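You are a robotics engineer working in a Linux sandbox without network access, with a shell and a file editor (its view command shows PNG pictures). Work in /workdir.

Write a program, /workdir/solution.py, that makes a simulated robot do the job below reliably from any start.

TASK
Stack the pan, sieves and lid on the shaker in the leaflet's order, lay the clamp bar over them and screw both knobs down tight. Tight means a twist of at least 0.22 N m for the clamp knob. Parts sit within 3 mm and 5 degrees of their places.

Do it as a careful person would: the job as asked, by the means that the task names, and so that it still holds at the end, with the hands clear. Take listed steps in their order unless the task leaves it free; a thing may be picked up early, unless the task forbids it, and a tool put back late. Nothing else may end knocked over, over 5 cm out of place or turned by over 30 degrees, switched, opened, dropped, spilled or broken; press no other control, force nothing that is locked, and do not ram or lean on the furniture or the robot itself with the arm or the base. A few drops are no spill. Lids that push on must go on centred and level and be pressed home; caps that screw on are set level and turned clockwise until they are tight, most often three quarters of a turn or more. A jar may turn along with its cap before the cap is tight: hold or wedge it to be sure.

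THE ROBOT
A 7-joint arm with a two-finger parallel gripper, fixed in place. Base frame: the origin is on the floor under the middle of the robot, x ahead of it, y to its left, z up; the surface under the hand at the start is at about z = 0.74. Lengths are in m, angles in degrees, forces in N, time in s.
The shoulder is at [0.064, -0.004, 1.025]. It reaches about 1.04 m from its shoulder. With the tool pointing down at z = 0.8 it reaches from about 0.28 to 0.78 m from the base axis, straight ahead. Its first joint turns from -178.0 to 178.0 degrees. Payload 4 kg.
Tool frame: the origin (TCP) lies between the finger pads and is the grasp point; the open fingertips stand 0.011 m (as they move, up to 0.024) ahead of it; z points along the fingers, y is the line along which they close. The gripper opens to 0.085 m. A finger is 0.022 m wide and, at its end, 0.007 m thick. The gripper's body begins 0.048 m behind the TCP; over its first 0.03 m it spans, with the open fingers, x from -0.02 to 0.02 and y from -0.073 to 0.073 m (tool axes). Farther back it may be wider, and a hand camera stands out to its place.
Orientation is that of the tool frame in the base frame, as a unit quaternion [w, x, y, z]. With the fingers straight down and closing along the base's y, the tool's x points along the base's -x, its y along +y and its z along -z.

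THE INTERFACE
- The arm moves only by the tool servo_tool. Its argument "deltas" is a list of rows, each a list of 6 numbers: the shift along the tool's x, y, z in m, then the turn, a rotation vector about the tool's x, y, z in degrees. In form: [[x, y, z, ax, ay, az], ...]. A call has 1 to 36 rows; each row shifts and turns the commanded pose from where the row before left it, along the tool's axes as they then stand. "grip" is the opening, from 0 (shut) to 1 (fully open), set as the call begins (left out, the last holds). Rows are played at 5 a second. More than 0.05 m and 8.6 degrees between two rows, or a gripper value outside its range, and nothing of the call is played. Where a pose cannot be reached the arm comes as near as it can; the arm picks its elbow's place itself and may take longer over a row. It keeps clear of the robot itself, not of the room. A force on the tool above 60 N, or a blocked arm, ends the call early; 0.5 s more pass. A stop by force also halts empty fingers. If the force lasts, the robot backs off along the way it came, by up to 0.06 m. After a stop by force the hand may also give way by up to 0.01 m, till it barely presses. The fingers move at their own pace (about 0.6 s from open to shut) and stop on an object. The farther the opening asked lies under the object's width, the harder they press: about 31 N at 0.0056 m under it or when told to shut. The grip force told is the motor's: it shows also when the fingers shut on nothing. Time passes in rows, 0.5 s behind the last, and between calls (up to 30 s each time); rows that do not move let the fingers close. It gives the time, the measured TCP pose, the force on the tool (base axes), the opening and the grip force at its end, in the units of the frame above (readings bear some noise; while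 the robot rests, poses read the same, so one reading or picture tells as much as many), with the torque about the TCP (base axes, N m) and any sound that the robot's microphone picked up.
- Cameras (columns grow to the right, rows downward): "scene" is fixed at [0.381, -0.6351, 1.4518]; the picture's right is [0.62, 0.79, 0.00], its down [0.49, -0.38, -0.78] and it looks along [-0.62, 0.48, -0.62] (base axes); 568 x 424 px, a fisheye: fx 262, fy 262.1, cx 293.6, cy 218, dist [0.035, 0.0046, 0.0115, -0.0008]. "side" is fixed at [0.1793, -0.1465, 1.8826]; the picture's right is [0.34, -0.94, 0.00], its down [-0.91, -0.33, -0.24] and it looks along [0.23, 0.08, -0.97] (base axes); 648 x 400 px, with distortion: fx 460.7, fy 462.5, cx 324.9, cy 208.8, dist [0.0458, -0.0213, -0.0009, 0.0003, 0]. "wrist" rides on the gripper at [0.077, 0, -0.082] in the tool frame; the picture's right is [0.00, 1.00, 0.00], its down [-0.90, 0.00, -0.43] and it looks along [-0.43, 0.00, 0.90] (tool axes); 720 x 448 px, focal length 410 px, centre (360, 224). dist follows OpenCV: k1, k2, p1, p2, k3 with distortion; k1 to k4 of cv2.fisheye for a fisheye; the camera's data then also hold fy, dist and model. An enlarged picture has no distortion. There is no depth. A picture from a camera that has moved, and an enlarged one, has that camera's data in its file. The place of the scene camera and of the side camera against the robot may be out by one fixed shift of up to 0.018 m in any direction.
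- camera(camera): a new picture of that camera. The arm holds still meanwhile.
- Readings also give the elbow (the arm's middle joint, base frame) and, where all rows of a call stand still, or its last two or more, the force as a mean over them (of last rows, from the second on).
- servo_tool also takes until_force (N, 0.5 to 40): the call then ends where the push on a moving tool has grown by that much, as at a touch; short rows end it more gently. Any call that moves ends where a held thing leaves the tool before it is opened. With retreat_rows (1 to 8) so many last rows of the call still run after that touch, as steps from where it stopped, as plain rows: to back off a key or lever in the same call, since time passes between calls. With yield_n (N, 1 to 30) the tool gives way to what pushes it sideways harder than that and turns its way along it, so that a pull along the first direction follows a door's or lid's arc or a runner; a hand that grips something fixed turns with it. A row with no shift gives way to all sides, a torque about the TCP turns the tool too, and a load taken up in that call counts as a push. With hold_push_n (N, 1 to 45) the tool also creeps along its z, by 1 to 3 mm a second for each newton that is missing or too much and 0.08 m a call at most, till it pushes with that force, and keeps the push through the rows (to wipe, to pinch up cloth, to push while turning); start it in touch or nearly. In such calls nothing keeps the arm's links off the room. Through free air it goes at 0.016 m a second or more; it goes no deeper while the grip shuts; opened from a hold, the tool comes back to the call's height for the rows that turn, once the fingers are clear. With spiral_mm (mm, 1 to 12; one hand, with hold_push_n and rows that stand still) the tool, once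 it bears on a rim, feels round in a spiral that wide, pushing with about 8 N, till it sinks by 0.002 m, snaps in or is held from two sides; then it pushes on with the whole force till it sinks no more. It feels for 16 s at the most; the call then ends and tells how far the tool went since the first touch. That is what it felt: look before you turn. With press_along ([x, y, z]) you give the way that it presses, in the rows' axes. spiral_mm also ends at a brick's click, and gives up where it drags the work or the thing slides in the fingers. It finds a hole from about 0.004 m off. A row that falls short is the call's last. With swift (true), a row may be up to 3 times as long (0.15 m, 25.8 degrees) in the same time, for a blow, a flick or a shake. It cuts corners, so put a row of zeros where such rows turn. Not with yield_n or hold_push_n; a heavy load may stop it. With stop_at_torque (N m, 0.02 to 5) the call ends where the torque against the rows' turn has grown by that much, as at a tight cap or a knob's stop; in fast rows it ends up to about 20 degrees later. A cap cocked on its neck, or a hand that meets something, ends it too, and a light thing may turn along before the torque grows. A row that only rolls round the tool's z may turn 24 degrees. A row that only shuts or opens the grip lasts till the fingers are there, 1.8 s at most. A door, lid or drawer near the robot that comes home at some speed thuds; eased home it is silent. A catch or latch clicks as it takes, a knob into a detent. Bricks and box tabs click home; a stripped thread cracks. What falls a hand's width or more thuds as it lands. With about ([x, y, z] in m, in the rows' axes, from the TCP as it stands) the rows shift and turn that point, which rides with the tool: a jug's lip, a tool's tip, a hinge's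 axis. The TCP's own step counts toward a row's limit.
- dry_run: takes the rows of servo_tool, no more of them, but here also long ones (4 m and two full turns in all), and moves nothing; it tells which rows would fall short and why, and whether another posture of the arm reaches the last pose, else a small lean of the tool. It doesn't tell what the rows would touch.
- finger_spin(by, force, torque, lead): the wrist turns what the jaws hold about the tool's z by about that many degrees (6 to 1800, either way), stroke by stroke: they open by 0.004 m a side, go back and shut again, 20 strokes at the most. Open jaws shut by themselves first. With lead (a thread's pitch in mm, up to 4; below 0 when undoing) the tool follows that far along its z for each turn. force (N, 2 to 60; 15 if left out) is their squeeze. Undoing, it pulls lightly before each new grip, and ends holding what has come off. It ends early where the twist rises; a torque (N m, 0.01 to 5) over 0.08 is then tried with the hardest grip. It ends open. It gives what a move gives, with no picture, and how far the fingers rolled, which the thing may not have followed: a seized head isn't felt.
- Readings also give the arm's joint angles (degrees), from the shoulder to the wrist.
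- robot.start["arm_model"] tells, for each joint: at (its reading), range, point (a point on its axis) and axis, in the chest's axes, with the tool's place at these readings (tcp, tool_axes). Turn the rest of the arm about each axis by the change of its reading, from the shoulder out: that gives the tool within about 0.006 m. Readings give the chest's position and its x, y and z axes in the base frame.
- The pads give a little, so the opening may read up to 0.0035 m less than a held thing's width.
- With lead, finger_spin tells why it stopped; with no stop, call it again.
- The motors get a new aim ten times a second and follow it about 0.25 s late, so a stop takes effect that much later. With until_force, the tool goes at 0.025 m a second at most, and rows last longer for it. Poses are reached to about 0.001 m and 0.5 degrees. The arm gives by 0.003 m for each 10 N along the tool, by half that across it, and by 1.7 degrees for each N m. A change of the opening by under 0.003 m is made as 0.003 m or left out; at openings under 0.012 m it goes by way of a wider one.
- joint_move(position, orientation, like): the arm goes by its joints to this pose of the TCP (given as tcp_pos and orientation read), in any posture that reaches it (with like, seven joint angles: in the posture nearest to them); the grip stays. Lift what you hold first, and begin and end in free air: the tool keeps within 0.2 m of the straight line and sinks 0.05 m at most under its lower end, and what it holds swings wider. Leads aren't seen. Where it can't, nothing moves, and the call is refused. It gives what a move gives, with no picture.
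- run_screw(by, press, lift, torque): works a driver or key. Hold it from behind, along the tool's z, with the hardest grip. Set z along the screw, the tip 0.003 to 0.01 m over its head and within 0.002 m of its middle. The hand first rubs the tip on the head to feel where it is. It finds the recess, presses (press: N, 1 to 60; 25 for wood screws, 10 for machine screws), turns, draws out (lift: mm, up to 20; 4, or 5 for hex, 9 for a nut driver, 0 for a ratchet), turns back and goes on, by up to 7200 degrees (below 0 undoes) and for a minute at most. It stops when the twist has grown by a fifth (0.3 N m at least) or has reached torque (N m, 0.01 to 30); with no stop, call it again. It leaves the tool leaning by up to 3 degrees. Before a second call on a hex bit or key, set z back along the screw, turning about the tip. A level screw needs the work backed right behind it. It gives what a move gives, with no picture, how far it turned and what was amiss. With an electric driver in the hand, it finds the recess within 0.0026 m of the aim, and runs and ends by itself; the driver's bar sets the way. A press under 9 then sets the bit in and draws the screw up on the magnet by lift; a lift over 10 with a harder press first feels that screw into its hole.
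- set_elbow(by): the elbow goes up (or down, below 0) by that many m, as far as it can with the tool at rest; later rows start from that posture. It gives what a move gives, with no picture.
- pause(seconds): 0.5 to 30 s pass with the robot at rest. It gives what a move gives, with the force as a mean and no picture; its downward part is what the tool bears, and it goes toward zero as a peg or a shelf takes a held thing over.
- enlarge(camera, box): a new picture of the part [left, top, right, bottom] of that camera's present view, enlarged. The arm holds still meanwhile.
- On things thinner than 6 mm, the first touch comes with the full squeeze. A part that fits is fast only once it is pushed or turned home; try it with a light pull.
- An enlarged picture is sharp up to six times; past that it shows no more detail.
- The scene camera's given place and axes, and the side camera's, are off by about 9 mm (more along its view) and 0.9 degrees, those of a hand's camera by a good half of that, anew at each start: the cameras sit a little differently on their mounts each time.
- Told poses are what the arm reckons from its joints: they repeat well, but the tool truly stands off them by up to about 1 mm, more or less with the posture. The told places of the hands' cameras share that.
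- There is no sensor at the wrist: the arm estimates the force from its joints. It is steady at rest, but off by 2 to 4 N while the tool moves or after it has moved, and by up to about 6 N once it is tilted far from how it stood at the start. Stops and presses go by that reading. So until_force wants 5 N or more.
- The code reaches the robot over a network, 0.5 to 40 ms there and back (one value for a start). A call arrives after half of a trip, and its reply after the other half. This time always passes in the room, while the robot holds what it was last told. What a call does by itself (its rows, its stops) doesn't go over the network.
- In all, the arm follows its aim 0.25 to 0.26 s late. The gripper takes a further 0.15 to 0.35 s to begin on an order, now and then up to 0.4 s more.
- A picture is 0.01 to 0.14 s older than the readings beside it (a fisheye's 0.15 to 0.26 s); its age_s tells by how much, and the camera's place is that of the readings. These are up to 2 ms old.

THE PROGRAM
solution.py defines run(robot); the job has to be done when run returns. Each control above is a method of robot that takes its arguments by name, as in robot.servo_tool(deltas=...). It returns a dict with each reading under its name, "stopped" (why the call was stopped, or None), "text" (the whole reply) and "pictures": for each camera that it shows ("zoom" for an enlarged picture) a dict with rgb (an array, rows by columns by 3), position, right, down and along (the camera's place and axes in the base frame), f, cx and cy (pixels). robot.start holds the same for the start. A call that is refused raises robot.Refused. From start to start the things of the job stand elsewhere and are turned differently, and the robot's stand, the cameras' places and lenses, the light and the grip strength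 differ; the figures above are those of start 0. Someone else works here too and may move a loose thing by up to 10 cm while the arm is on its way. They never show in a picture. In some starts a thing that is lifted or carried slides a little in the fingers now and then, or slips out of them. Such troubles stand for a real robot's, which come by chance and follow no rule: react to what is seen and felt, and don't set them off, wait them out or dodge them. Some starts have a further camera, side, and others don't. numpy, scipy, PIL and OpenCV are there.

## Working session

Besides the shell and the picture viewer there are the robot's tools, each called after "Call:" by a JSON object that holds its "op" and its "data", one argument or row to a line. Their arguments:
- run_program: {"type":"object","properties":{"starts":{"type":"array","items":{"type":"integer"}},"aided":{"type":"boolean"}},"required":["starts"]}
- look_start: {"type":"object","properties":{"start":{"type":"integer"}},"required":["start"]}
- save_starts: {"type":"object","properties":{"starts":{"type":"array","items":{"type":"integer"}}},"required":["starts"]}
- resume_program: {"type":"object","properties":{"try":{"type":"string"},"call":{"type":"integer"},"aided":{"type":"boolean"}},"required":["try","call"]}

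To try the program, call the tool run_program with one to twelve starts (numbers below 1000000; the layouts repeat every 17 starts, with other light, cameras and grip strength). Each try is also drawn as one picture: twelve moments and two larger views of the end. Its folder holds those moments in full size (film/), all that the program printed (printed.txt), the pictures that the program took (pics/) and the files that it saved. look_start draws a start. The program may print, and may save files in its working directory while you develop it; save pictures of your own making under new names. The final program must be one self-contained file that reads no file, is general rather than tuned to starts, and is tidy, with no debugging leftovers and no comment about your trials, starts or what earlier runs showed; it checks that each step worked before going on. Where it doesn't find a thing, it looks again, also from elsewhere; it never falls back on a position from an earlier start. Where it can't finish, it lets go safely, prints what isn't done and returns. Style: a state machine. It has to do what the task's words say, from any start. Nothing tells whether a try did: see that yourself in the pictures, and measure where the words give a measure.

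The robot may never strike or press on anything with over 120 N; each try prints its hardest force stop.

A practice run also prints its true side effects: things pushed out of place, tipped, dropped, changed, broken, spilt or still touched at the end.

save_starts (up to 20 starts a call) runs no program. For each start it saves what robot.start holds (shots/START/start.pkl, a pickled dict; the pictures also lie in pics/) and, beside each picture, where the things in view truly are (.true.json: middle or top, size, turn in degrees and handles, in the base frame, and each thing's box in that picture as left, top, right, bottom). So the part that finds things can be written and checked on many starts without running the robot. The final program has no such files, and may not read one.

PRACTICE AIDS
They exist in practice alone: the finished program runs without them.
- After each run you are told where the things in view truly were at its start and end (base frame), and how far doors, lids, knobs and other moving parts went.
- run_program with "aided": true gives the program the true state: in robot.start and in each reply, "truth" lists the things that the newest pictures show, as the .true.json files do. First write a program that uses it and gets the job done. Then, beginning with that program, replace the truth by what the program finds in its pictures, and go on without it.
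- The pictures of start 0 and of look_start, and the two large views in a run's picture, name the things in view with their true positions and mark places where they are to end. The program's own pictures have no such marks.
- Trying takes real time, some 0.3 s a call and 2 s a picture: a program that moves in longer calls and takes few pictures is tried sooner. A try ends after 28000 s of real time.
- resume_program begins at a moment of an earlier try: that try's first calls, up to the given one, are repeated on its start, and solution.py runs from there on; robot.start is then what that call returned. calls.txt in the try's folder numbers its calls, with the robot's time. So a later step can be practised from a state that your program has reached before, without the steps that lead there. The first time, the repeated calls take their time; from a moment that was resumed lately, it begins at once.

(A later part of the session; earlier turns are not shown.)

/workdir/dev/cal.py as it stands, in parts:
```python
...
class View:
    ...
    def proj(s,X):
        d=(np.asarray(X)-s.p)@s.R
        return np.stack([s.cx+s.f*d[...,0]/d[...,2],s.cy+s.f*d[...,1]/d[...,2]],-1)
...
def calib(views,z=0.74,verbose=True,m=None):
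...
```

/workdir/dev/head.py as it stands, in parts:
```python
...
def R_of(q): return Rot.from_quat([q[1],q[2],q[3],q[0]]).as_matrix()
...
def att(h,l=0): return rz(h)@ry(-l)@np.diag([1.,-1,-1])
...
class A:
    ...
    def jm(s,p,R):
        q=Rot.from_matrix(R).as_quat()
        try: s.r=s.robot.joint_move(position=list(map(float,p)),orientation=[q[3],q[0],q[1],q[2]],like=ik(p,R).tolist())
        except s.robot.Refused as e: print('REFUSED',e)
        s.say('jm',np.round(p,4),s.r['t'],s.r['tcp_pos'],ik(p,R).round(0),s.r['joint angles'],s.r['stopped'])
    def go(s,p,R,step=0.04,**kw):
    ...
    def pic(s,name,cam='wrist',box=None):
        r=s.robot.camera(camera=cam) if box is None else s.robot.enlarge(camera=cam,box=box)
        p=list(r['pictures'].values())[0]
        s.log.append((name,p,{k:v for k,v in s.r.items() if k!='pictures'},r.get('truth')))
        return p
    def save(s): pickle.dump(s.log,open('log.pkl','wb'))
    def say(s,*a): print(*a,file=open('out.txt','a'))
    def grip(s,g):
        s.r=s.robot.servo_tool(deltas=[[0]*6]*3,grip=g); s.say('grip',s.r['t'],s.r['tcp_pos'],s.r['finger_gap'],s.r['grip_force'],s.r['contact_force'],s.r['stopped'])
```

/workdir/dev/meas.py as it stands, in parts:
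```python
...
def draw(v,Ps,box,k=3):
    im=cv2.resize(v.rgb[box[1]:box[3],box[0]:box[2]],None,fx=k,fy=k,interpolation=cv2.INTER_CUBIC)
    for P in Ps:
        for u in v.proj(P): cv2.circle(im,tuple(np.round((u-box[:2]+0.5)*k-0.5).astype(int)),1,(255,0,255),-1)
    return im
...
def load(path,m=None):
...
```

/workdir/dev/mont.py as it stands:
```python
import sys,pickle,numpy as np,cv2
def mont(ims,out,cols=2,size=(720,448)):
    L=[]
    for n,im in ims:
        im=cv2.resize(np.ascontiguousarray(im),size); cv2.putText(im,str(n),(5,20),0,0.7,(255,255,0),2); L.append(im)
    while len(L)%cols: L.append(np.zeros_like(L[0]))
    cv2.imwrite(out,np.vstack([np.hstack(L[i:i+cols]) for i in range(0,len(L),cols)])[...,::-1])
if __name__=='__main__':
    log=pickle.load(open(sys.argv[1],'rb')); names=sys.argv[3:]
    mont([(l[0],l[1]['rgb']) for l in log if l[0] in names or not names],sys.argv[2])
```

```bash
cd /workdir; d=$(ls -d runs/*start2|tail -1); grep -v -e chest -e elbow -e ^joint $d/out.txt | cut -c1-400 | tail -75; python3 dev/mont.py $d/log.pkl v/a.png barhover baroff knobhover knobdown spin0 end
```

```text
go [ 0.3888 -0.1002  0.965 ] 25.2 [0.3894, -0.1002, 0.9751] [-17.  10.   0. 111.  -0.  58. -73.] [-17.6, 9.8, -0.5, 109.7, 0.1, 60.6, -73.2] [0.6, -0.3, 1.5] 0.032 stopped in row 10: the force on the tool changed by as much as was asked; the commanded pose now lies on the row's line, as far along as the tool got
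t: 25.2
tcp_pos: [0.3894, -0.1002, 0.9751]
orientation: [-0.001, -0.706, 0.708, 0.001]
contact_force: [0.6, -0.3, 1.5]
torque: [0.1, 0.09, 0.14]
finger_gap: 0.032
grip_force: 30.1
stopped in row 10: the force on the tool changed by as much as was asked; the commanded pose now lies on the row's line, as far along as the tool got
go [ 0.3894 -0.1002  0.9751] 26.4 [0.3881, -0.1003, 0.9751] [-17.  10.   0. 110.   0.  60. -73.] [-17.6, 9.6, -0.5, 109.9, 0.1, 60.6, -73.0] [1.5, -0.6, 0.8] 0.032 None
t: 26.4
tcp_pos: [0.3881, -0.1003, 0.9751]
orientation: [-0.001, -0.706, 0.708, 0.001]
contact_force: [1.5, -0.6, 0.8]
mean force: [1.51, -0.42, 0.75]
torque: [0.09, 0.06, 0.06]
finger_gap: 0.032
grip_force: 29.5
grip 28.0 [0.3881, -0.1003, 0.9751] 0.0515 0.1 [1.1, -0.5, 0.8] None
go [ 0.3888 -0.1002  1.06  ] 29.5 [0.3883, -0.1002, 1.0599] [-17.   5.   0.  98.   0.  76. -73.] [-17.2, 5.1, 0.0, 98.7, 0.0, 76.1, -73.0] [1.0, 0.2, -2.2] 0.0515 None
go [ 0.491 -0.328  1.052] 33.5 [0.4906, -0.3283, 1.0522] [-37.  33.   0.  60.  -0.  87.  63.] [-42.7, 33.3, -10.2, 60.0, 5.4, 87.1, 59.5] [0.9, 1.3, -1.4] 0.0515 None
go [ 0.491 -0.328  0.822] 35.7 [0.4911, -0.3282, 0.8219] [-37.  44.   0.  84.  -0.  52.  63.] [-43.2, 44.9, -9.9, 83.7, 8.8, 52.0, 56.8] [0.6, -0.2, 0.5] 0.0515 None
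go [ 0.491 -0.328  0.772] 37.2 [0.4913, -0.3284, 0.7725] [-37.  49.   0.  86.  -0.  46.  63.] [-42.2, 49.4, -8.8, 85.1, 9.8, 46.2, 55.8] [1.1, 0.7, -0.8] 0.0515 None
grip 39.0 [0.4912, -0.3282, 0.7723] 0.0296 29.8 [1.1, 0.7, -0.8] None
go [ 0.491 -0.328  1.052] 41.9 [0.4896, -0.3282, 1.0528] [-37.  33.   0.  60.  -0.  87.  63.] [-43.1, 33.1, -11.0, 60.4, 5.9, 86.8, 59.7] [1.6, -1.0, 0.4] 0.0296 None
go [ 0.3885 -0.1752  1.03  ] 43.9 [0.3897, -0.1752, 1.0296] [-28.  10.   0.  98.  -0.  72.  28.] [-35.5, 10.7, -8.8, 97.8, 1.7, 71.7, 26.3] [1.5, -1.4, 0.4] 0.0296 None
go [ 0.3885 -0.1752  1.025 ] 45.0 [0.3885, -0.1754, 1.0252] [-28.  10.   0.  99.   0.  71.  28.] [-35.5, 10.8, -8.7, 98.6, 1.7, 70.9, 26.4] [1.1, -1.4, 1.2] 0.0296 None
go [ 0.3885 -0.1752  0.99  ] 47.6 [0.3896, -0.1752, 1.0024] [-28.  12.   0. 104.   0.  64.  28.] [-35.6, 11.8, -8.5, 101.8, 1.4, 66.2, 26.2] [0.0, 0.4, 1.2] 0.0296 stopped in row 10: the force on the tool changed by as much as was asked; the commanded pose now lies on the row's line, as far along as the tool got
t: 47.6
tcp_pos: [0.3896, -0.1752, 1.0024]
orientation: [-0.002, 1.0, -0.004, 0.004]
contact_force: [0.0, 0.4, 1.2]
torque: [-0.07, -0.02, 0.16]
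finger_gap: 0.0296
grip_force: 29.4
stopped in row 10: the force on the tool changed by as much as was asked; the commanded pose now lies on the row's line, as far along as the tool got
t: 48.7
tcp_pos: [0.3896, -0.1752, 1.0024]
orientation: [-0.002, 1.0, -0.004, 0.005]
contact_force: [2.8, 0.4, 0.6]
mean force: [2.3, 0.41, 0.65]
torque: [-0.08, -0.01, 0.13]
finger_gap: 0.0296
grip_force: 29.4
t: 98.8
tcp_pos: [0.3892, -0.175, 1.0009]
orientation: [0.0, 0.003, 1.0, -0.001]
contact_force: [-0.2, 0.0, -1.1]
mean force: [-0.03, -0.1, -1.01]
torque: [0.0, -0.01, -0.13]
finger_gap: 0.0449
grip_force: 0.1
fingers rolled: 720.0
strokes: 5
t: 158.7
tcp_pos: [0.3887, -0.1751, 0.9988]
orientation: [0.001, 0.001, 1.0, -0.001]
contact_force: [1.1, -0.4, -0.6]
mean force: [1.07, -0.29, -0.57]
torque: [0.05, 0.23, 0.01]
finger_gap: 0.0449
grip_force: 0.1
fingers rolled: 720.0
strokes: 5
t: 222.4
tcp_pos: [0.3892, -0.175, 0.9987]
orientation: [0.003, 0.001, 1.0, 0.001]
contact_force: [1.5, -0.6, 0.1]
mean force: [1.34, -0.73, -0.06]
torque: [0.11, 0.2, 0.05]
finger_gap: 0.0449
grip_force: 0.0
fingers rolled: 720.0
strokes: 5
go [ 0.3892 -0.175   1.0587] 223.8 [0.3896, -0.1749, 1.0587] [ -28.    9.    0.   94.   -0.   76. -152.] [25.7, 15.1, 69.4, 95.9, -14.7, 78.9, -134.2] [1.8, -0.6, -2.0] 0.0449 None
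```

View /workdir/v/a.png

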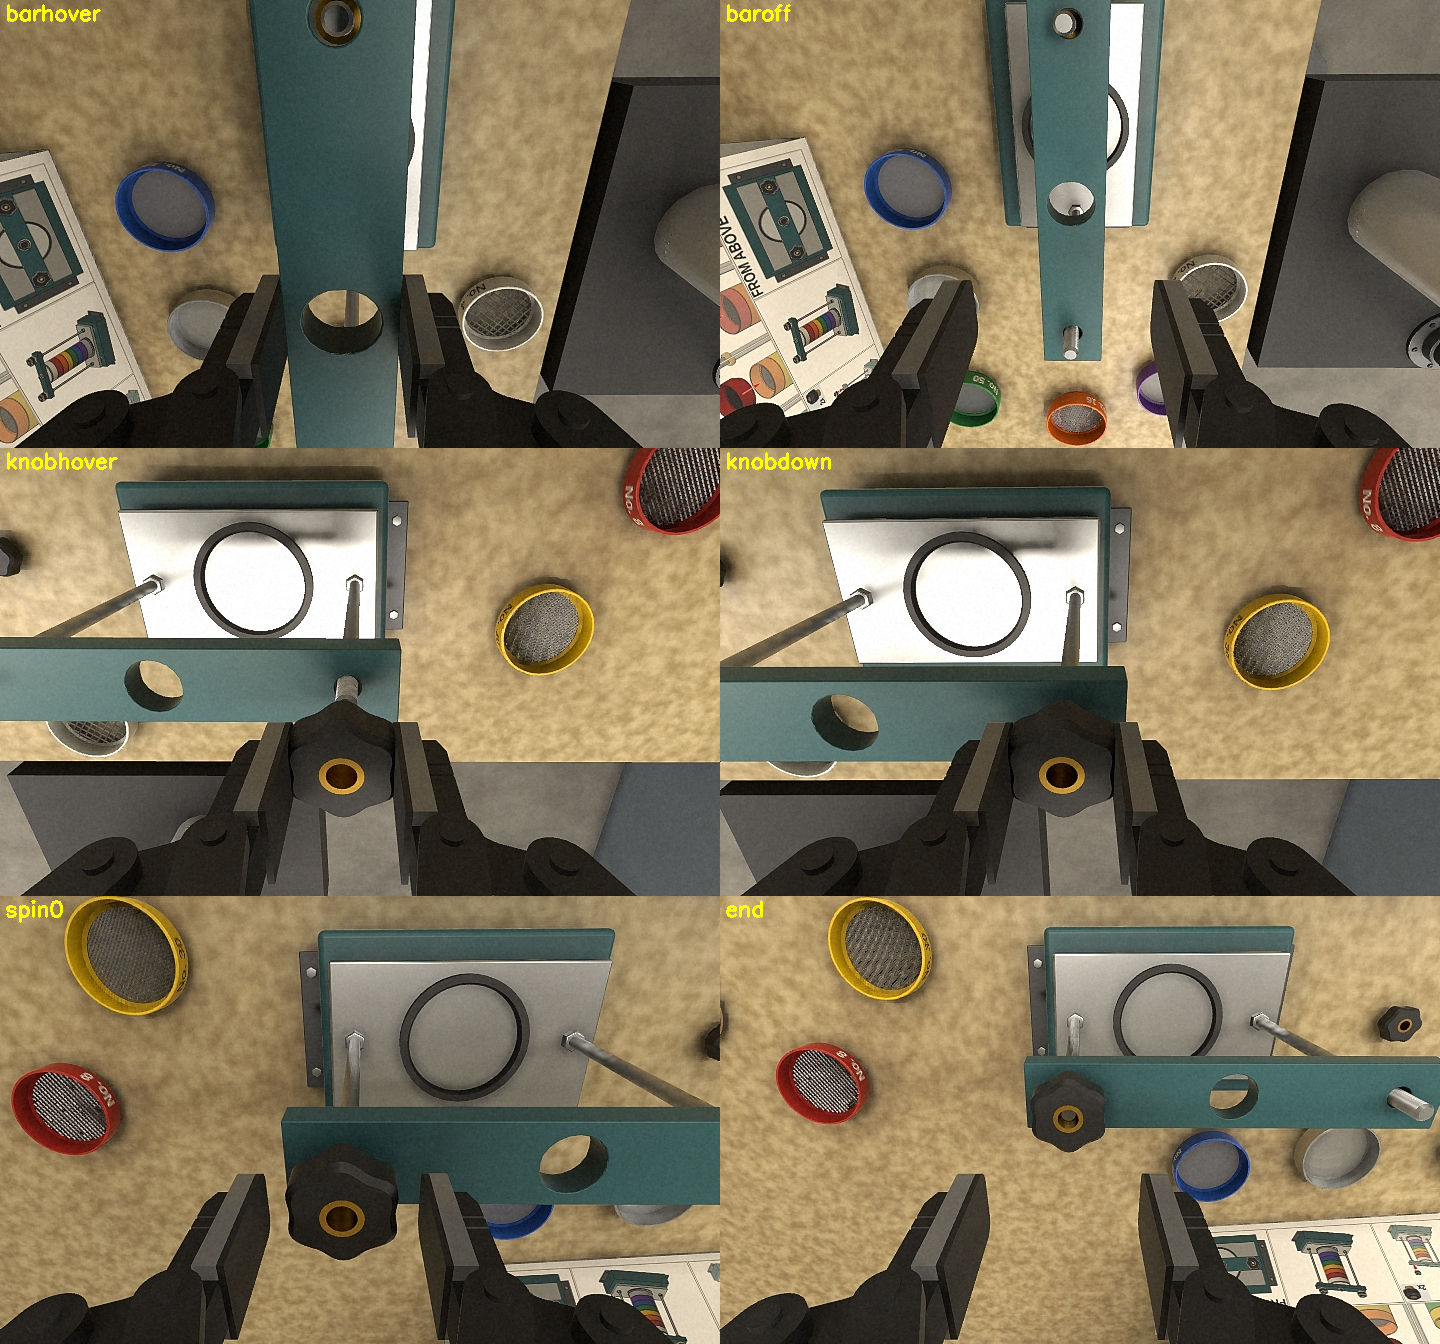

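```bash
cd /workdir; tail -12 runs/008_start2/calls.txt; cat dev/head.py > solution.py; cat >> solution.py <<'E'
def run(robot):
    a=A(robot)
    for i in range(3):
        a.r=robot.finger_spin(by=360,force=20,torque=0.35,lead=1.25); a.say(a.r['text'], a.r['stopped'], [k for k in a.r], [t for t in a.r.get('truth',[]) if 'knob' in t['name']])
    a.grip(0)
    for i in range(8):
        a.r=robot.servo_tool(deltas=[[0,0,0,0,0,2]]*1+[[0]*6]*3); a.say(a.r['torque'],a.r['joint angles'],a.r['finger_gap'],a.r['orientation'])
        if abs(a.r['torque'][2])>0.6: break
    a.grip(0.6)
    a.go(np.array(a.r['tcp_pos'])+[0,0,0.06],R_of(a.r['orientation'])); a.pic('end')
    a.save()
E
```

```text
22 45.0 s camera
23 47.6 s servo_tool
24 47.6 s camera
25 48.7 s pause
26 98.8 s finger_spin
27 98.9 s camera
28 158.7 s finger_spin
29 158.8 s camera
30 222.4 s finger_spin
31 222.4 s camera
32 223.8 s servo_tool
33 223.8 s camera
```

Call:
{"op": "resume_program", "data": {
  "try": "runs/008_start2",
  "call": 31,
  "aided": true
}}

```text
start 2: the program ran to its end; ended at 268 s after 11 calls; force stops 0; side effects: none; picture: runs/009_start2/film.png
truly, at the start (base frame, m): catch pan middle [0.541, 0.102, 0.752], turned -74.0 degrees; purple sieve middle [0.277, 0.237, 0.752], turned 176.0 degrees; blue sieve middle [0.557, -0.031, 0.752], turned 176.0 degrees; green sieve middle [0.532, 0.259, 0.752], turned -43.0 degrees; yellow sieve middle [0.338, -0.342, 0.752], turned 172.0 degrees; orange sieve middle [0.393, 0.295, 0.752], turned 133.0 degrees; red sieve middle [0.46, -0.426, 0.752], turned -149.0 degrees; white sieve middle [0.245, 0.088, 0.752], turned -127.0 degrees; sieve lid middle [0.386, -0.548, 0.754], turned 111.0 degrees; clamp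 bar middle [0.575, -0.244, 0.746], turned 96.0 degrees; clamp knob middle [0.491, -0.328, 0.75], turned 86.0 degrees; clamp knob middle [0.403, 0.124, 0.75], turned 89.0 degrees; leaflet middle [0.733, 0.136, 0.873], turned -86.0 degrees
truly, at the end (base frame, m): catch pan middle [0.541, 0.102, 0.752], turned -74.0 degrees; purple sieve middle [0.277, 0.237, 0.752], turned 176.0 degrees; blue sieve middle [0.557, -0.031, 0.752], turned 176.0 degrees; green sieve middle [0.532, 0.259, 0.752], turned -43.0 degrees; yellow sieve middle [0.338, -0.342, 0.752], turned 172.0 degrees; orange sieve middle [0.393, 0.295, 0.752], turned 133.0 degrees; red sieve middle [0.46, -0.426, 0.752], turned -149.0 degrees; white sieve middle [0.245, 0.088, 0.752], turned -127.0 degrees; sieve lid middle [0.386, -0.548, 0.754], turned 111.0 degrees; clamp bar middle [0.389, -0.1, 0.957], turned 90.0 degrees; clamp knob middle [0.39, -0.175, 0.973], turned 25.0 degrees; clamp knob middle [0.403, 0.124, 0.75], turned 89.0 degrees
```

```bash
cd /workdir; d=$(ls -d runs/*start2|tail -1); grep -v -e chest -e elbow  $d/out.txt | cut -c1-700 | tail -75
```

```text
t: 234.9
tcp_pos: [0.3891, -0.175, 0.9987]
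orientation: [0.002, 0.19, 0.982, 0.0]
contact_force: [0.8, -0.6, 0.1]
mean force: [0.84, -0.58, 0.13]
torque: [0.08, 0.19, -0.11]
finger_gap: 0.0449
grip_force: 0.0
joint angles: [25.8, 21.6, 73.4, 104.1, -22.1, 70.6, -147.9]
fingers rolled: 11.0
strokes: 2
t: 246.4
tcp_pos: [0.3891, -0.175, 0.9987]
orientation: [0.001, 0.228, 0.974, 0.001]
contact_force: [0.6, -0.4, -0.7]
mean force: [0.63, -0.42, -0.73]
torque: [0.14, 0.1, -0.15]
finger_gap: 0.0449
grip_force: 0.1
joint angles: [26.2, 22.3, 74.6, 104.1, -22.9, 71.1, -151.4]
fingers rolled: 1.0
strokes: 2
t: 257.9
tcp_pos: [0.3893, -0.1751, 0.9986]
orientation: [0.001, 0.254, 0.967, 0.002]
contact_force: [-0.5, -0.6, -0.1]
mean force: [-0.44, -0.55, -0.09]
torque: [0.1, 0.05, -0.04]
finger_gap: 0.0449
grip_force: 0.0
joint angles: [26.3, 22.9, 75.3, 103.9, -23.5, 71.6, -153.7]
fingers rolled: 1.0
strokes: 2
grip 259.5 [0.3893, -0.1751, 0.9986] 0.0296 29.8 [-0.2, 0.2, -0.3] None
[-0.03, 0.0, 0.56] [26.3, 23.1, 75.6, 103.9, -23.8, 71.9, -154.6] 0.0296 [0.0, 0.265, 0.964, 0.003]
[-0.09, 0.47, 0.5] [26.5, 23.3, 76.2, 103.9, -24.2, 72.0, -156.1] 0.0296 [0.0, 0.281, 0.96, 0.003]
[0.33, -0.38, 0.52] [26.7, 23.7, 76.8, 103.9, -24.5, 72.2, -157.6] 0.0296 [0.0, 0.297, 0.955, 0.003]
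[0.04, 0.33, 0.64] [27.1, 24.0, 77.4, 103.9, -24.8, 72.3, -159.2] 0.0296 [0.0, 0.313, 0.95, 0.002]
grip 266.4 [0.3893, -0.1751, 0.9985] 0.0507 0.0 [-0.1, -1.5, -0.2] None
go [ 0.3893 -0.1751  1.0585] 267.8 [0.3888, -0.1752, 1.0587] [-28.   9.   0.  94.  -0.  77. 171.] [30.6, 20.5, 81.4, 95.8, -20.7, 81.7, -164.0] [1.4, -2.2, -0.9] 0.0507 None
```

```bash
cd /workdir; grep -n "chest axes" runs/009_start2/out.txt | cut -c1-900;  grep -n -A3 "chest axes" runs/008_start2/out.txt | cut -c1-300 | tail -12; sed -n 1,22p runs/009_start2/out.txt | cut -c1-300
```

```text
12:chest axes: [[1.0, 0.0, 0.0], [0.0, 1.0, 0.0], [0.0, 0.0, 1.0]]
15:stopped: the twist at the wrist rose to the torque asked for the twist at the wrist rose to the torque asked for ['stopped', 'text', 't', 'tcp_pos', 'orientation', 'contact_force', 'mean force', 'torque', 'finger_gap', 'grip_force', 'joint angles', 'elbow', 'chest position', 'chest axes', 'fingers rolled', 'strokes', 'truth', 'pictures'] [{'name': 'clamp knob', 'centre': [0.39, -0.175, 0.973], 'size': [0.034, 0.029, 0.021], 'yaw': 38.0, 'tilt': 0, 'foot_top_z': [0.963, 0.984]}, {'name': 'clamp knob', 'centre': [0.403, 0.124, 0.75], 'size': [0.034, 0.029, 0.021], 'yaw': 89.0, 'tilt': 0, 'foot_top_z': [0.74, 0.761]}]
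27:chest axes: [[1.0, 0.0, 0.0], [0.0, 1.0, 0.0], [0.0, 0.0, 1.0]]
30:stopped: the twist at the wrist rose to the torque asked for the twist at the wrist rose to the torque asked for ['stopped', 'text', 't', 'tcp_pos', 'orientation', 'contact_force', 'mean force', 'torque', 'finger_gap', 'grip_force', 'joint angles', 'elbow', 'chest position', 'chest axes', 'fingers rolled', 'strokes', 'truth', 'pictures'] [{'name': 'clamp knob', 'centre': [0.39, -0.175, 0.973], 'size': [0.034, 0.029, 0.021], 'yaw': 33.0, 'tilt': 0, 'foot_top_z': [0.963, 0.984]}, {'name': 'clamp knob', 'centre': [0.403, 0.124, 0.75], 'size': [0.034, 0.029, 0.021], 'yaw': 89.0, 'tilt': 0, 'foot_top_z': [0.74, 0.761]}]
42:chest axes: [[1.0, 0.0, 0.0], [0.0, 1.0, 0.0], [0.0, 0.0, 1.0]]
45:stopped: the twist at the wrist rose to the torque asked for the twist at the wrist rose to the torque asked for ['stopped', 'text', 't', 'tcp_pos', 'orientation', 'contact_force', 'mean force', 'torque', 'finger_gap', 'grip_force', 'joint angles', 'elbow', 'chest position', 'chest axes', 'fingers rolled', 'strokes', 'truth', 'pictures'] [{'name': 'clamp knob', 'centre': [0.39, -0.175, 0.973], 'size': [0.034, 0.029, 0.021], 'yaw': 30.0, 'tilt': 0, 'foot_top_z': [0.963, 0.984]}, {'name': 'clamp knob', 'centre': [0.403, 0.124, 0.75], 'size': [0.034, 0.029, 0.021], 'yaw': 89.0, 'tilt': 0, 'foot_top_z': [0.74, 0.761]}]
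84-strokes: 5
85-t: 158.7
--
96:chest axes: [[1.0, 0.0, 0.0], [0.0, 1.0, 0.0], [0.0, 0.0, 1.0]]
97-fingers rolled: 720.0
98-strokes: 5
99-t: 222.4
--
110:chest axes: [[1.0, 0.0, 0.0], [0.0, 1.0, 0.0], [0.0, 0.0, 1.0]]
111-fingers rolled: 720.0
112-strokes: 5
113-go [ 0.3892 -0.175   1.0587] 223.8 [0.3896, -0.1749, 1.0587] [ -28.    9.    0.   94.   -0.   76. -152.] [25.7, 15.1, 69.4, 95.9, -14.7, 78.9, -134.2] [1.8, -0.6, -2.0] 0.0449 None
t: 234.9
tcp_pos: [0.3891, -0.175, 0.9987]
orientation: [0.002, 0.19, 0.982, 0.0]
contact_force: [0.8, -0.6, 0.1]
mean force: [0.84, -0.58, 0.13]
torque: [0.08, 0.19, -0.11]
finger_gap: 0.0449
grip_force: 0.0
joint angles: [25.8, 21.6, 73.4, 104.1, -22.1, 70.6, -147.9]
elbow: [0.209, 0.0611, 1.414]
chest position: [-0.0, 0.0001, 1.0247]
chest axes: [[1.0, 0.0, 0.0], [0.0, 1.0, 0.0], [0.0, 0.0, 1.0]]
fingers rolled: 11.0
strokes: 2
stopped: the twist at the wrist rose to the torque asked for the twist at the wrist rose to the torque asked for ['stopped', 'text', 't', 'tcp_pos', 'orientation', 'contact_force', 'mean force', 'torque', 'finger_gap', 'grip_force', 'joint angles', 'elbow', 'chest position', 'chest axes', 'fingers r
t: 246.4
tcp_pos: [0.3891, -0.175, 0.9987]
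orientation: [0.001, 0.228, 0.974, 0.001]
contact_force: [0.6, -0.4, -0.7]
mean force: [0.63, -0.42, -0.73]
torque: [0.14, 0.1, -0.15]
finger_gap: 0.0449
```

```bash
cd /workdir; cat dev/head.py > solution.py; cat >> solution.py <<'E'
def run(robot):
    a=A(robot)
    a.log.append(('start',robot.start['pictures']['wrist'],{k:v for k,v in robot.start.items() if k!='pictures'},robot.start.get('truth')))
    V=[((0.45,0.22,1.16),0,0),((0.62,0.17,1.17),0,28),((0.62,-0.1,1.17),0,28),((0.58,-0.35,1.17),0,28),((0.45,-0.38,1.16),0,0),((0.47,-0.08,1.16),0,0),
       ((0.5,-0.1,1.10),90,0),((0.5,-0.1,1.10),-90,0)]
    for i,(p,h,l) in enumerate(V):
        if i in (0,7): a.jm(p,att(h,l))
        a.go(p,att(h,l)); a.pic(f'v{i}')
    a.save()
E
```

```text
(no output)
```

Call:
{"op": "run_program", "data": {
  "starts": [17,18,20,21,22,23,24,25,26,27,29,30],
  "aided": true
}}

```text
start 17: the program ran to its end; ended at 33 s after 18 calls; force stops 0; side effects: none; picture: runs/010_start17/film.png
truly, at the start (base frame, m): catch pan middle [0.474, 0.138, 0.752], turned -76.0 degrees; purple sieve middle [0.291, 0.157, 0.752], turned 165.0 degrees; blue sieve middle [0.427, -0.28, 0.752], turned -178.0 degrees; green sieve middle [0.524, 0.349, 0.752], turned 147.0 degrees; yellow sieve middle [0.265, -0.241, 0.752], turned 42.0 degrees; orange sieve middle [0.302, 0.282, 0.752], turned -4.0 degrees; red sieve middle [0.455, -0.453, 0.752], turned 48.0 degrees; white sieve middle [0.257, 0.007, 0.752], turned 48.0 degrees; sieve lid middle [0.308, -0.462, 0.754], turned -167.0 degrees; clamp bar middle [0.663, -0.223, 0.746], turned 159.0 degrees; clamp knob middle [0.272, -0.099, 0.75], turned -111.0 degrees; clamp knob middle [0.626, -0.021,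 0.75], turned 107.0 degrees
truly, at the end (base frame, m): catch pan middle [0.474, 0.138, 0.752], turned -76.0 degrees; purple sieve middle [0.291, 0.157, 0.752], turned 165.0 degrees; blue sieve middle [0.427, -0.28, 0.752], turned -178.0 degrees; green sieve middle [0.524, 0.349, 0.752], turned 147.0 degrees; yellow sieve middle [0.265, -0.241, 0.752], turned 42.0 degrees; orange sieve middle [0.302, 0.282, 0.752], turned -4.0 degrees; red sieve middle [0.455, -0.453, 0.752], turned 48.0 degrees; white sieve middle [0.257, 0.007, 0.752], turned 48.0 degrees; sieve lid middle [0.308, -0.462, 0.754], turned -167.0 degrees; clamp bar middle [0.663, -0.223, 0.746], turned 159.0 degrees; clamp knob middle [0.272, -0.099, 0.75], turned -111.0 degrees; clamp knob middle [0.626, -0.021, 0.75], turned 107.0 degrees

start 18: the program ran to its end; ended at 34 s after 18 calls; force stops 0; side effects: none; picture: runs/010_start18/film.png
truly, at the start (base frame, m): catch pan middle [0.488, 0.206, 0.752], turned -31.0 degrees; purple sieve middle [0.38, 0.382, 0.752], turned -73.0 degrees; blue sieve middle [0.37, -0.139, 0.752], turned -30.0 degrees; green sieve middle [0.587, 0.348, 0.752], turned 3.0 degrees; yellow sieve middle [0.583, -0.175, 0.752], turned -12.0 degrees; orange sieve middle [0.359, 0.131, 0.752], turned -57.0 degrees; red sieve middle [0.607, -0.343, 0.752], turned -70.0 degrees; white sieve middle [0.628, -0.047, 0.752], turned -161.0 degrees; sieve lid middle [0.439, -0.265, 0.754], turned -112.0 degrees; clamp bar middle [0.816, -0.188, 0.746], turned -108.0 degrees; clamp knob middle [0.322, 0.0, 0.75], turned 84.0 degrees; clamp knob middle [0.704, 0.105, 0.75], turned 25.0 degrees
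truly, at the end (base frame, m): catch pan middle [0.488, 0.206, 0.752], turned -31.0 degrees; purple sieve middle [0.38, 0.382, 0.752], turned -73.0 degrees; blue sieve middle [0.37, -0.139, 0.752], turned -30.0 degrees; green sieve middle [0.587, 0.348, 0.752], turned 3.0 degrees; yellow sieve middle [0.583, -0.175, 0.752], turned -12.0 degrees; orange sieve middle [0.359, 0.131, 0.752], turned -57.0 degrees; red sieve middle [0.607, -0.343, 0.752], turned -70.0 degrees; white sieve middle [0.628, -0.047, 0.752], turned -161.0 degrees; sieve lid middle [0.439, -0.265, 0.754], turned -112.0 degrees; clamp bar middle [0.816, -0.188, 0.746], turned -108.0 degrees; clamp knob middle [0.322, 0.0, 0.75], turned 84.0 degrees; clamp knob middle [0.704, 0.105, 0.75], turned 25.0 degrees

start 20: the program ran to its end; ended at 36 s after 18 calls; force stops 0; side effects: none; picture: runs/010_start20/film.png
truly, at the start (base frame, m): catch pan middle [0.436, 0.082, 0.752], turned -57.0 degrees; purple sieve middle [0.463, 0.236, 0.752], turned 139.0 degrees; blue sieve middle [0.459, -0.381, 0.752], turned 179.0 degrees; green sieve middle [0.715, 0.223, 0.752], turned -22.0 degrees; yellow sieve middle [0.448, -0.547, 0.752], turned 161.0 degrees; orange sieve middle [0.64, 0.086, 0.752], turned 100.0 degrees; red sieve middle [0.876, -0.234, 0.752], turned -77.0 degrees; white sieve middle [0.702, -0.02, 0.752], turned 92.0 degrees; sieve lid middle [0.418, -0.241, 0.754], turned 161.0 degrees; clamp bar middle [0.648, -0.281, 0.746], turned -109.0 degrees; clamp knob middle [0.548, -0.467, 0.75], turned 171.0 degrees; clamp knob middle [0.446, -0.02, 0.75], turned 70.0 degrees
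truly, at the end (base frame, m): catch pan middle [0.436, 0.082, 0.752], turned -57.0 degrees; purple sieve middle [0.463, 0.236, 0.752], turned 139.0 degrees; blue sieve middle [0.459, -0.381, 0.752], turned 179.0 degrees; green sieve middle [0.715, 0.223, 0.752], turned -22.0 degrees; yellow sieve middle [0.448, -0.547, 0.752], turned 161.0 degrees; orange sieve middle [0.64, 0.086, 0.752], turned 100.0 degrees; red sieve middle [0.876, -0.234, 0.752], turned -77.0 degrees; white sieve middle [0.702, -0.02, 0.752], turned 92.0 degrees; sieve lid middle [0.418, -0.241, 0.754], turned 161.0 degrees; clamp bar middle [0.648, -0.281, 0.746], turned -109.0 degrees; clamp knob middle [0.548, -0.467, 0.75], turned 171.0 degrees; clamp knob middle [0.446, -0.02, 0.75], turned 70.0 degrees

start 21: the program ran to its end; ended at 36 s after 18 calls; force stops 0; side effects: none; picture: runs/010_start21/film.png
truly, at the start (base frame, m): catch pan middle [0.586, 0.073, 0.752], turned -13.0 degrees; purple sieve middle [0.385, 0.315, 0.752], turned 26.0 degrees; blue sieve middle [0.542, -0.405, 0.752], turned -156.0 degrees; green sieve middle [0.647, 0.204, 0.752], turned 81.0 degrees; yellow sieve middle [0.416, -0.492, 0.752], turned 87.0 degrees; orange sieve middle [0.537, 0.249, 0.752], turned -79.0 degrees; red sieve middle [0.563, -0.264, 0.752], turned -39.0 degrees; white sieve middle [0.37, 0.13, 0.752], turned 61.0 degrees; sieve lid middle [0.374, -0.369, 0.754], turned 89.0 degrees; clamp bar middle [0.742, -0.141, 0.746], turned -138.0 degrees; clamp knob middle [0.35, -0.01, 0.75], turned 147.0 degrees; clamp knob middle [0.606, -0.167, 0.75], turned -105.0 degrees
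truly, at the end (base frame, m): catch pan middle [0.586, 0.073, 0.752], turned -13.0 degrees; purple sieve middle [0.385, 0.315, 0.752], turned 26.0 degrees; blue sieve middle [0.542, -0.405, 0.752], turned -156.0 degrees; green sieve middle [0.647, 0.204, 0.752], turned 81.0 degrees; yellow sieve middle [0.416, -0.492, 0.752], turned 87.0 degrees; orange sieve middle [0.537, 0.249, 0.752], turned -79.0 degrees; red sieve middle [0.563, -0.264, 0.752], turned -39.0 degrees; white sieve middle [0.37, 0.13, 0.752], turned 61.0 degrees; sieve lid middle [0.374, -0.369, 0.754], turned 89.0 degrees; clamp bar middle [0.742, -0.141, 0.746], turned -138.0 degrees; clamp knob middle [0.35, -0.01, 0.75], turned 147.0 degrees; clamp knob middle [0.606, -0.167, 0.75], turned -105.0 degrees

start 22: the program ran to its end; ended at 36 s after 18 calls; force stops 0; side effects: none; picture: runs/010_start22/film.png
truly, at the start (base frame, m): catch pan middle [0.725, 0.11, 0.752], turned -81.0 degrees; purple sieve middle [0.59, 0.101, 0.752], turned 83.0 degrees; blue sieve middle [0.446, -0.09, 0.752], turned -177.0 degrees; green sieve middle [0.727, 0.245, 0.752], turned -78.0 degrees; yellow sieve middle [0.502, -0.477, 0.752], turned 45.0 degrees; orange sieve middle [0.746, -0.035, 0.752], turned 115.0 degrees; red sieve middle [0.801, -0.438, 0.752], turned -119.0 degrees; white sieve middle [0.435, 0.036, 0.752], turned 34.0 degrees; sieve lid middle [0.586, -0.354, 0.754], turned -78.0 degrees; clamp bar middle [0.785, -0.231, 0.746], turned -92.0 degrees; clamp knob middle [0.433, -0.203, 0.75], turned -63.0 degrees; clamp knob middle [0.579, 0.261, 0.75], turned -163.0 degrees
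truly, at the end (base frame, m): catch pan middle [0.725, 0.11, 0.752], turned -81.0 degrees; purple sieve middle [0.59, 0.101, 0.752], turned 83.0 degrees; blue sieve middle [0.446, -0.09, 0.752], turned -177.0 degrees; green sieve middle [0.727, 0.245, 0.752], turned -78.0 degrees; yellow sieve middle [0.502, -0.477, 0.752], turned 45.0 degrees; orange sieve middle [0.746, -0.035, 0.752], turned 115.0 degrees; red sieve middle [0.801, -0.438, 0.752], turned -119.0 degrees; white sieve middle [0.435, 0.036, 0.752], turned 34.0 degrees; sieve lid middle [0.586, -0.354, 0.754], turned -78.0 degrees; clamp bar middle [0.785, -0.231, 0.746], turned -92.0 degrees; clamp knob middle [0.433, -0.203, 0.75], turned -63.0 degrees; clamp knob middle [0.579, 0.261, 0.75], turned -163.0 degrees

start 23: the program ran to its end; ended at 36 s after 18 calls; force stops 0; side effects: none; picture: runs/010_start23/film.png
truly, at the start (base frame, m): catch pan middle [0.669, 0.069, 0.752], turned -155.0 degrees; purple sieve middle [0.43, 0.131, 0.752], turned 51.0 degrees; blue sieve middle [0.761, -0.168, 0.752], turned 161.0 degrees; green sieve middle [0.706, 0.225, 0.752], turned 116.0 degrees; yellow sieve middle [0.446, -0.572, 0.752], turned 32.0 degrees; orange sieve middle [0.543, 0.269, 0.752], turned -98.0 degrees; red sieve middle [0.572, -0.448, 0.752], turned 178.0 degrees; white sieve middle [0.406, -0.033, 0.752], turned -11.0 degrees; sieve lid middle [0.687, -0.313, 0.754], turned 108.0 degrees; clamp bar middle [0.66, -0.108, 0.746], turned -88.0 degrees; clamp knob middle [0.368, -0.343, 0.75], turned -104.0 degrees; clamp knob middle [0.412, -0.256, 0.75], turned 33.0 degrees
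truly, at the end (base frame, m): catch pan middle [0.669, 0.069, 0.752], turned -155.0 degrees; purple sieve middle [0.43, 0.131, 0.752], turned 51.0 degrees; blue sieve middle [0.761, -0.168, 0.752], turned 161.0 degrees; green sieve middle [0.706, 0.225, 0.752], turned 116.0 degrees; yellow sieve middle [0.446, -0.572, 0.752], turned 32.0 degrees; orange sieve middle [0.543, 0.269, 0.752], turned -98.0 degrees; red sieve middle [0.572, -0.448, 0.752], turned 178.0 degrees; white sieve middle [0.406, -0.033, 0.752], turned -11.0 degrees; sieve lid middle [0.687, -0.313, 0.754], turned 108.0 degrees; clamp bar middle [0.66, -0.108, 0.746], turned -88.0 degrees; clamp knob middle [0.368, -0.343, 0.75], turned -104.0 degrees; clamp knob middle [0.412, -0.256, 0.75], turned 33.0 degrees

start 24: the program ran to its end; ended at 35 s after 18 calls; force stops 0; side effects: none; picture: runs/010_start24/film.png
truly, at the start (base frame, m): catch pan middle [0.55, -0.073, 0.752], turned 80.0 degrees; purple sieve middle [0.475, 0.144, 0.752], turned -134.0 degrees; blue sieve middle [0.432, -0.468, 0.752], turned -167.0 degrees; green sieve middle [0.592, 0.065, 0.752], turned 5.0 degrees; yellow sieve middle [0.318, -0.381, 0.752], turned 16.0 degrees; orange sieve middle [0.502, 0.313, 0.752], turned 15.0 degrees; red sieve middle [0.574, -0.442, 0.752], turned -96.0 degrees; white sieve middle [0.289, -0.1, 0.752], turned -34.0 degrees; sieve lid middle [0.481, -0.316, 0.754], turned -20.0 degrees; clamp bar middle [0.654, -0.24, 0.746], turned 86.0 degrees; clamp knob middle [0.36, -0.293, 0.75], turned -179.0 degrees; clamp knob middle [0.368, 0.156, 0.75], turned 66.0 degrees
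truly, at the end (base frame, m): catch pan middle [0.55, -0.073, 0.752], turned 80.0 degrees; purple sieve middle [0.475, 0.144, 0.752], turned -134.0 degrees; blue sieve middle [0.432, -0.468, 0.752], turned -167.0 degrees; green sieve middle [0.592, 0.065, 0.752], turned 5.0 degrees; yellow sieve middle [0.318, -0.381, 0.752], turned 16.0 degrees; orange sieve middle [0.502, 0.313, 0.752], turned 15.0 degrees; red sieve middle [0.574, -0.442, 0.752], turned -96.0 degrees; white sieve middle [0.289, -0.1, 0.752], turned -34.0 degrees; sieve lid middle [0.481, -0.316, 0.754], turned -20.0 degrees; clamp bar middle [0.654, -0.24, 0.746], turned 86.0 degrees; clamp knob middle [0.36, -0.293, 0.75], turned -179.0 degrees; clamp knob middle [0.368, 0.156, 0.75], turned 66.0 degrees

start 25: the program ran to its end; ended at 34 s after 18 calls; force stops 0; side effects: none; picture: runs/010_start25/film.png
truly, at the start (base frame, m): catch pan middle [0.685, 0.105, 0.752], turned -91.0 degrees; purple sieve middle [0.419, 0.066, 0.752], turned -32.0 degrees; blue sieve middle [0.672, -0.388, 0.752], turned -2.0 degrees; green sieve middle [0.44, 0.355, 0.752], turned 166.0 degrees; yellow sieve middle [0.403, -0.373, 0.752], turned -117.0 degrees; orange sieve middle [0.593, 0.3, 0.752], turned 1.0 degrees; red sieve middle [0.762, -0.153, 0.752], turned -21.0 degrees; white sieve middle [0.477, 0.236, 0.752], turned -20.0 degrees; sieve lid middle [0.523, -0.405, 0.754], turned -1.0 degrees; clamp bar middle [0.647, -0.191, 0.746], turned 91.0 degrees; clamp knob middle [0.482, -0.286, 0.75], turned -5.0 degrees; clamp knob middle [0.59, 0.19, 0.75], turned -153.0 degrees
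truly, at the end (base frame, m): catch pan middle [0.685, 0.105, 0.752], turned -91.0 degrees; purple sieve middle [0.419, 0.066, 0.752], turned -32.0 degrees; blue sieve middle [0.672, -0.388, 0.752], turned -2.0 degrees; green sieve middle [0.44, 0.355, 0.752], turned 166.0 degrees; yellow sieve middle [0.403, -0.373, 0.752], turned -117.0 degrees; orange sieve middle [0.593, 0.3, 0.752], turned 1.0 degrees; red sieve middle [0.762, -0.153, 0.752], turned -21.0 degrees; white sieve middle [0.477, 0.236, 0.752], turned -20.0 degrees; sieve lid middle [0.523, -0.405, 0.754], turned -1.0 degrees; clamp bar middle [0.647, -0.191, 0.746], turned 91.0 degrees; clamp knob middle [0.482, -0.286, 0.75], turned -5.0 degrees; clamp knob middle [0.59, 0.19, 0.75], turned -153.0 degrees

start 26: the program ran to its end; ended at 36 s after 18 calls; force stops 0; side effects: none; picture: runs/010_start26/film.png
truly, at the start (base frame, m): catch pan middle [0.476, -0.022, 0.752], turned 82.0 degrees; purple sieve middle [0.314, 0.152, 0.752], turned -75.0 degrees; blue sieve middle [0.545, -0.33, 0.752], turned 168.0 degrees; green sieve middle [0.535, 0.166, 0.752], turned 94.0 degrees; yellow sieve middle [0.308, -0.609, 0.752], turned -162.0 degrees; orange sieve middle [0.429, 0.137, 0.752], turned -94.0 degrees; red sieve middle [0.515, -0.58, 0.752], turned 65.0 degrees; white sieve middle [0.304, -0.274, 0.752], turned -91.0 degrees; sieve lid middle [0.326, -0.457, 0.754], turned -65.0 degrees; clamp bar middle [0.654, -0.214, 0.746], turned 10.0 degrees; clamp knob middle [0.541, -0.461, 0.75], turned -23.0 degrees; clamp knob middle [0.294, 0.017, 0.75], turned -70.0 degrees; leaflet middle [0.72, 0.167, 0.873], turned -96.0 degrees
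truly, at the end (base frame, m): catch pan middle [0.476, -0.022, 0.752], turned 82.0 degrees; purple sieve middle [0.314, 0.152, 0.752], turned -75.0 degrees; blue sieve middle [0.545, -0.33, 0.752], turned 168.0 degrees; green sieve middle [0.535, 0.166, 0.752], turned 94.0 degrees; yellow sieve middle [0.308, -0.609, 0.752], turned -162.0 degrees; orange sieve middle [0.429, 0.137, 0.752], turned -94.0 degrees; red sieve middle [0.515, -0.58, 0.752], turned 65.0 degrees; white sieve middle [0.304, -0.274, 0.752], turned -91.0 degrees; sieve lid middle [0.326, -0.457, 0.754], turned -65.0 degrees; clamp bar middle [0.654, -0.214, 0.746], turned 10.0 degrees; clamp knob middle [0.541, -0.461, 0.75], turned -23.0 degrees; clamp knob middle [0.294, 0.017, 0.75], turned -70.0 degrees; leaflet middle [0.72, 0.167, 0.873], turned -96.0 degrees

start 27: the program ran to its end; ended at 35 s after 18 calls; force stops 0; side effects: none; picture: runs/010_start27/film.png
truly, at the start (base frame, m): catch pan middle [0.455, 0.161, 0.752], turned 74.0 degrees; purple sieve middle [0.578, 0.228, 0.752], turned -109.0 degrees; blue sieve middle [0.582, -0.246, 0.752], turned 77.0 degrees; green sieve middle [0.718, -0.046, 0.752], turned -71.0 degrees; yellow sieve middle [0.379, -0.455, 0.752], turned -148.0 degrees; orange sieve middle [0.612, 0.394, 0.752], turned 150.0 degrees; red sieve middle [0.717, -0.45, 0.752], turned -39.0 degrees; white sieve middle [0.389, -0.133, 0.752], turned -34.0 degrees; sieve lid middle [0.577, -0.439, 0.754], turned 143.0 degrees; clamp bar middle [0.726, -0.215, 0.746], turned 43.0 degrees; clamp knob middle [0.44, -0.241, 0.75], turned 3.0 degrees; clamp knob middle [0.447, 0.254, 0.75], turned 52.0 degrees
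truly, at the end (base frame, m): catch pan middle [0.455, 0.161, 0.752], turned 74.0 degrees; purple sieve middle [0.578, 0.228, 0.752], turned -109.0 degrees; blue sieve middle [0.582, -0.246, 0.752], turned 77.0 degrees; green sieve middle [0.718, -0.046, 0.752], turned -71.0 degrees; yellow sieve middle [0.379, -0.455, 0.752], turned -148.0 degrees; orange sieve middle [0.612, 0.394, 0.752], turned 150.0 degrees; red sieve middle [0.717, -0.45, 0.752], turned -39.0 degrees; white sieve middle [0.389, -0.133, 0.752], turned -34.0 degrees; sieve lid middle [0.577, -0.439, 0.754], turned 143.0 degrees; clamp bar middle [0.726, -0.215, 0.746], turned 43.0 degrees; clamp knob middle [0.44, -0.241, 0.75], turned 3.0 degrees; clamp knob middle [0.447, 0.254, 0.75], turned 52.0 degrees

start 29: the program ran to its end; ended at 32 s after 18 calls; force stops 0; side effects: none; picture: runs/010_start29/film.png
truly, at the start (base frame, m): catch pan middle [0.556, 0.107, 0.752], turned -143.0 degrees; purple sieve middle [0.229, -0.082, 0.752], turned 81.0 degrees; blue sieve middle [0.482, -0.305, 0.752], turned -117.0 degrees; green sieve middle [0.534, 0.236, 0.752], turned -100.0 degrees; yellow sieve middle [0.258, -0.377, 0.752], turned -148.0 degrees; orange sieve middle [0.294, 0.166, 0.752], turned -91.0 degrees; red sieve middle [0.662, -0.206, 0.752], turned -14.0 degrees; white sieve middle [0.336, 0.048, 0.752], turned -71.0 degrees; sieve lid middle [0.392, -0.429, 0.754], turned -70.0 degrees; clamp bar middle [0.566, -0.505, 0.746], turned -170.0 degrees; clamp knob middle [0.263, -0.235, 0.75], turned 154.0 degrees; clamp knob middle [0.534, -0.18, 0.75], turned -164.0 degrees
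truly, at the end (base frame, m): catch pan middle [0.556, 0.107, 0.752], turned -143.0 degrees; purple sieve middle [0.229, -0.082, 0.752], turned 81.0 degrees; blue sieve middle [0.482, -0.305, 0.752], turned -117.0 degrees; green sieve middle [0.534, 0.236, 0.752], turned -100.0 degrees; yellow sieve middle [0.258, -0.377, 0.752], turned -148.0 degrees; orange sieve middle [0.294, 0.166, 0.752], turned -91.0 degrees; red sieve middle [0.662, -0.206, 0.752], turned -14.0 degrees; white sieve middle [0.336, 0.048, 0.752], turned -71.0 degrees; sieve lid middle [0.392, -0.429, 0.754], turned -70.0 degrees; clamp bar middle [0.566, -0.505, 0.746], turned -170.0 degrees; clamp knob middle [0.263, -0.235, 0.75], turned 154.0 degrees; clamp knob middle [0.534, -0.18, 0.75], turned -164.0 degrees; leaflet middle [0.751, 0.107, 0.873], turned -91.0 degrees

start 30: the program ran to its end; ended at 36 s after 18 calls; force stops 0; side effects: none; picture: runs/010_start30/film.png
truly, at the start (base frame, m): catch pan middle [0.525, 0.371, 0.752], turned 103.0 degrees; purple sieve middle [0.222, 0.029, 0.752], turned -12.0 degrees; blue sieve middle [0.282, -0.202, 0.752], turned 176.0 degrees; green sieve middle [0.314, 0.154, 0.752], turned -7.0 degrees; yellow sieve middle [0.292, -0.329, 0.752], turned -138.0 degrees; orange sieve middle [0.365, 0.262, 0.752], turned -102.0 degrees; red sieve middle [0.557, -0.43, 0.752], turned 127.0 degrees; white sieve middle [0.246, 0.281, 0.752], turned 157.0 degrees; sieve lid middle [0.389, -0.449, 0.754], turned 96.0 degrees; clamp bar middle [0.569, -0.24, 0.746], turned -86.0 degrees; clamp knob middle [0.184, -0.169, 0.75], turned -175.0 degrees; clamp knob middle [0.502, 0.084, 0.75], turned 78.0 degrees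; leaflet middle [0.717, 0.388, 0.873], turned -94.0 degrees
truly, at the end (base frame, m): catch pan middle [0.525, 0.371, 0.752], turned 103.0 degrees; purple sieve middle [0.222, 0.029, 0.752], turned -12.0 degrees; blue sieve middle [0.282, -0.202, 0.752], turned 176.0 degrees; green sieve middle [0.314, 0.154, 0.752], turned -7.0 degrees; yellow sieve middle [0.292, -0.329, 0.752], turned -138.0 degrees; orange sieve middle [0.365, 0.262, 0.752], turned -102.0 degrees; red sieve middle [0.557, -0.43, 0.752], turned 127.0 degrees; white sieve middle [0.246, 0.281, 0.752], turned 157.0 degrees; sieve lid middle [0.389, -0.449, 0.754], turned 96.0 degrees; clamp bar middle [0.569, -0.24, 0.746], turned -86.0 degrees; clamp knob middle [0.184, -0.169, 0.75], turned -175.0 degrees; clamp knob middle [0.502, 0.084, 0.75], turned 78.0 degrees
```

```bash
cd /workdir/dev; cat > t4.py <<'E'
from meas import *
import glob
M={}
for d in sorted(glob.glob('../runs/0[12]?_start*/log.pkl')):
    V=load(d)
    if 'v7' not in V: continue
    print(d.split('/')[2],end=' '); m,z,C=calib(list(V.values()),verbose=False); print(sum(len(c[2]) for c in C),m[:3]*1000,np.degrees(m[3:]),round(z,4)); M[d]=(m,z)
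pickle.dump(M,open('M.pkl','wb'))
E
python3 t4.py
```

```text
010_start17 1613 [  2.3326   3.7356 -19.5163] [ 0.0344 -0.4201  0.2428] 0.7401
010_start18 1282 [4.6887 2.7117 9.7392] [-0.7698 -0.0883 -0.3711] 0.74
010_start20 955 [-0.4748 -8.0629  0.958 ] [-0.2169  0.0486  0.2436] 0.7392
010_start21 979 [ 3.8101 -3.5766 10.2389] [ 0.0527 -0.4703  0.0964] 0.7391
010_start22 944 [-2.6983  2.2782 -1.1268] [ 0.4051  0.319  -0.5294] 0.7394
010_start23 909 [1.4993 1.6846 2.6836] [ 0.1543 -0.25    0.6206] 0.7413
010_start24 925 [ 1.3154  1.3423 -0.7378] [-0.5964  0.4142 -0.5532] 0.7392
010_start25 1202 [-0.7028  4.0402  2.2411] [ 0.1402 -0.4352 -0.1627] 0.7416
010_start26 1041 [0.8965 2.9602 1.0381] [ 0.3256  0.482  -0.0673] 0.7396
010_start27 902 [3.7207 2.3543 3.9304] [0.4084 0.0614 0.7863] 0.7412
010_start29 1128 [-0.9408 -3.9489  5.6702] [ 0.1323 -0.1131  0.5839] 0.7387
010_start30 1918 [ -0.8016  -3.0396 -13.895 ] [ 0.0957  0.1403 -0.4449] 0.7416
```

```bash
cd /workdir/dev; cat > t5.py <<'E'
from meas import *
M=pickle.load(open('M.pkl','rb'))
ims=[]
for d in list(M)[:4]:
    m,z=M[d]; V=load(d,m); v=V['v2']
    v.rgb=np.max([cv2.GaussianBlur(w.rgb,(0,0),0.5) for w in V.values()],0) if len(ims)%2 else v.rgb
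    R=R_of(v.r['orientation']); p=np.array(v.r['tcp_pos']); g=v.r['finger_gap']/2
    P=[]
    for s in(-1,1):
        for t in np.linspace(0,1,8):
            P+=[[-0.011+0.022*t,s*g,0.011],[0.011,s*(g+0.007*t),0.011],[-0.011,s*g,0.011-0.0375*t],[0.011,s*g,0.011-0.0375*t]]
    P=np.array(P)@R.T+p; u=v.proj(P[:32]).min(0).astype(int)
    v.rgb=(255*(v.rgb/255.)**0.6).astype('u1')
    im=draw(v,[P],[u[0]-30,u[1]-15,u[0]+110,u[1]+115],k=3.5)
    ims.append(cv2.resize(im,(490,455)))
cv2.imwrite('../v/a.png',np.hstack(ims)[...,::-1])
E
python3 t5.py
```

```text
(no output)
```

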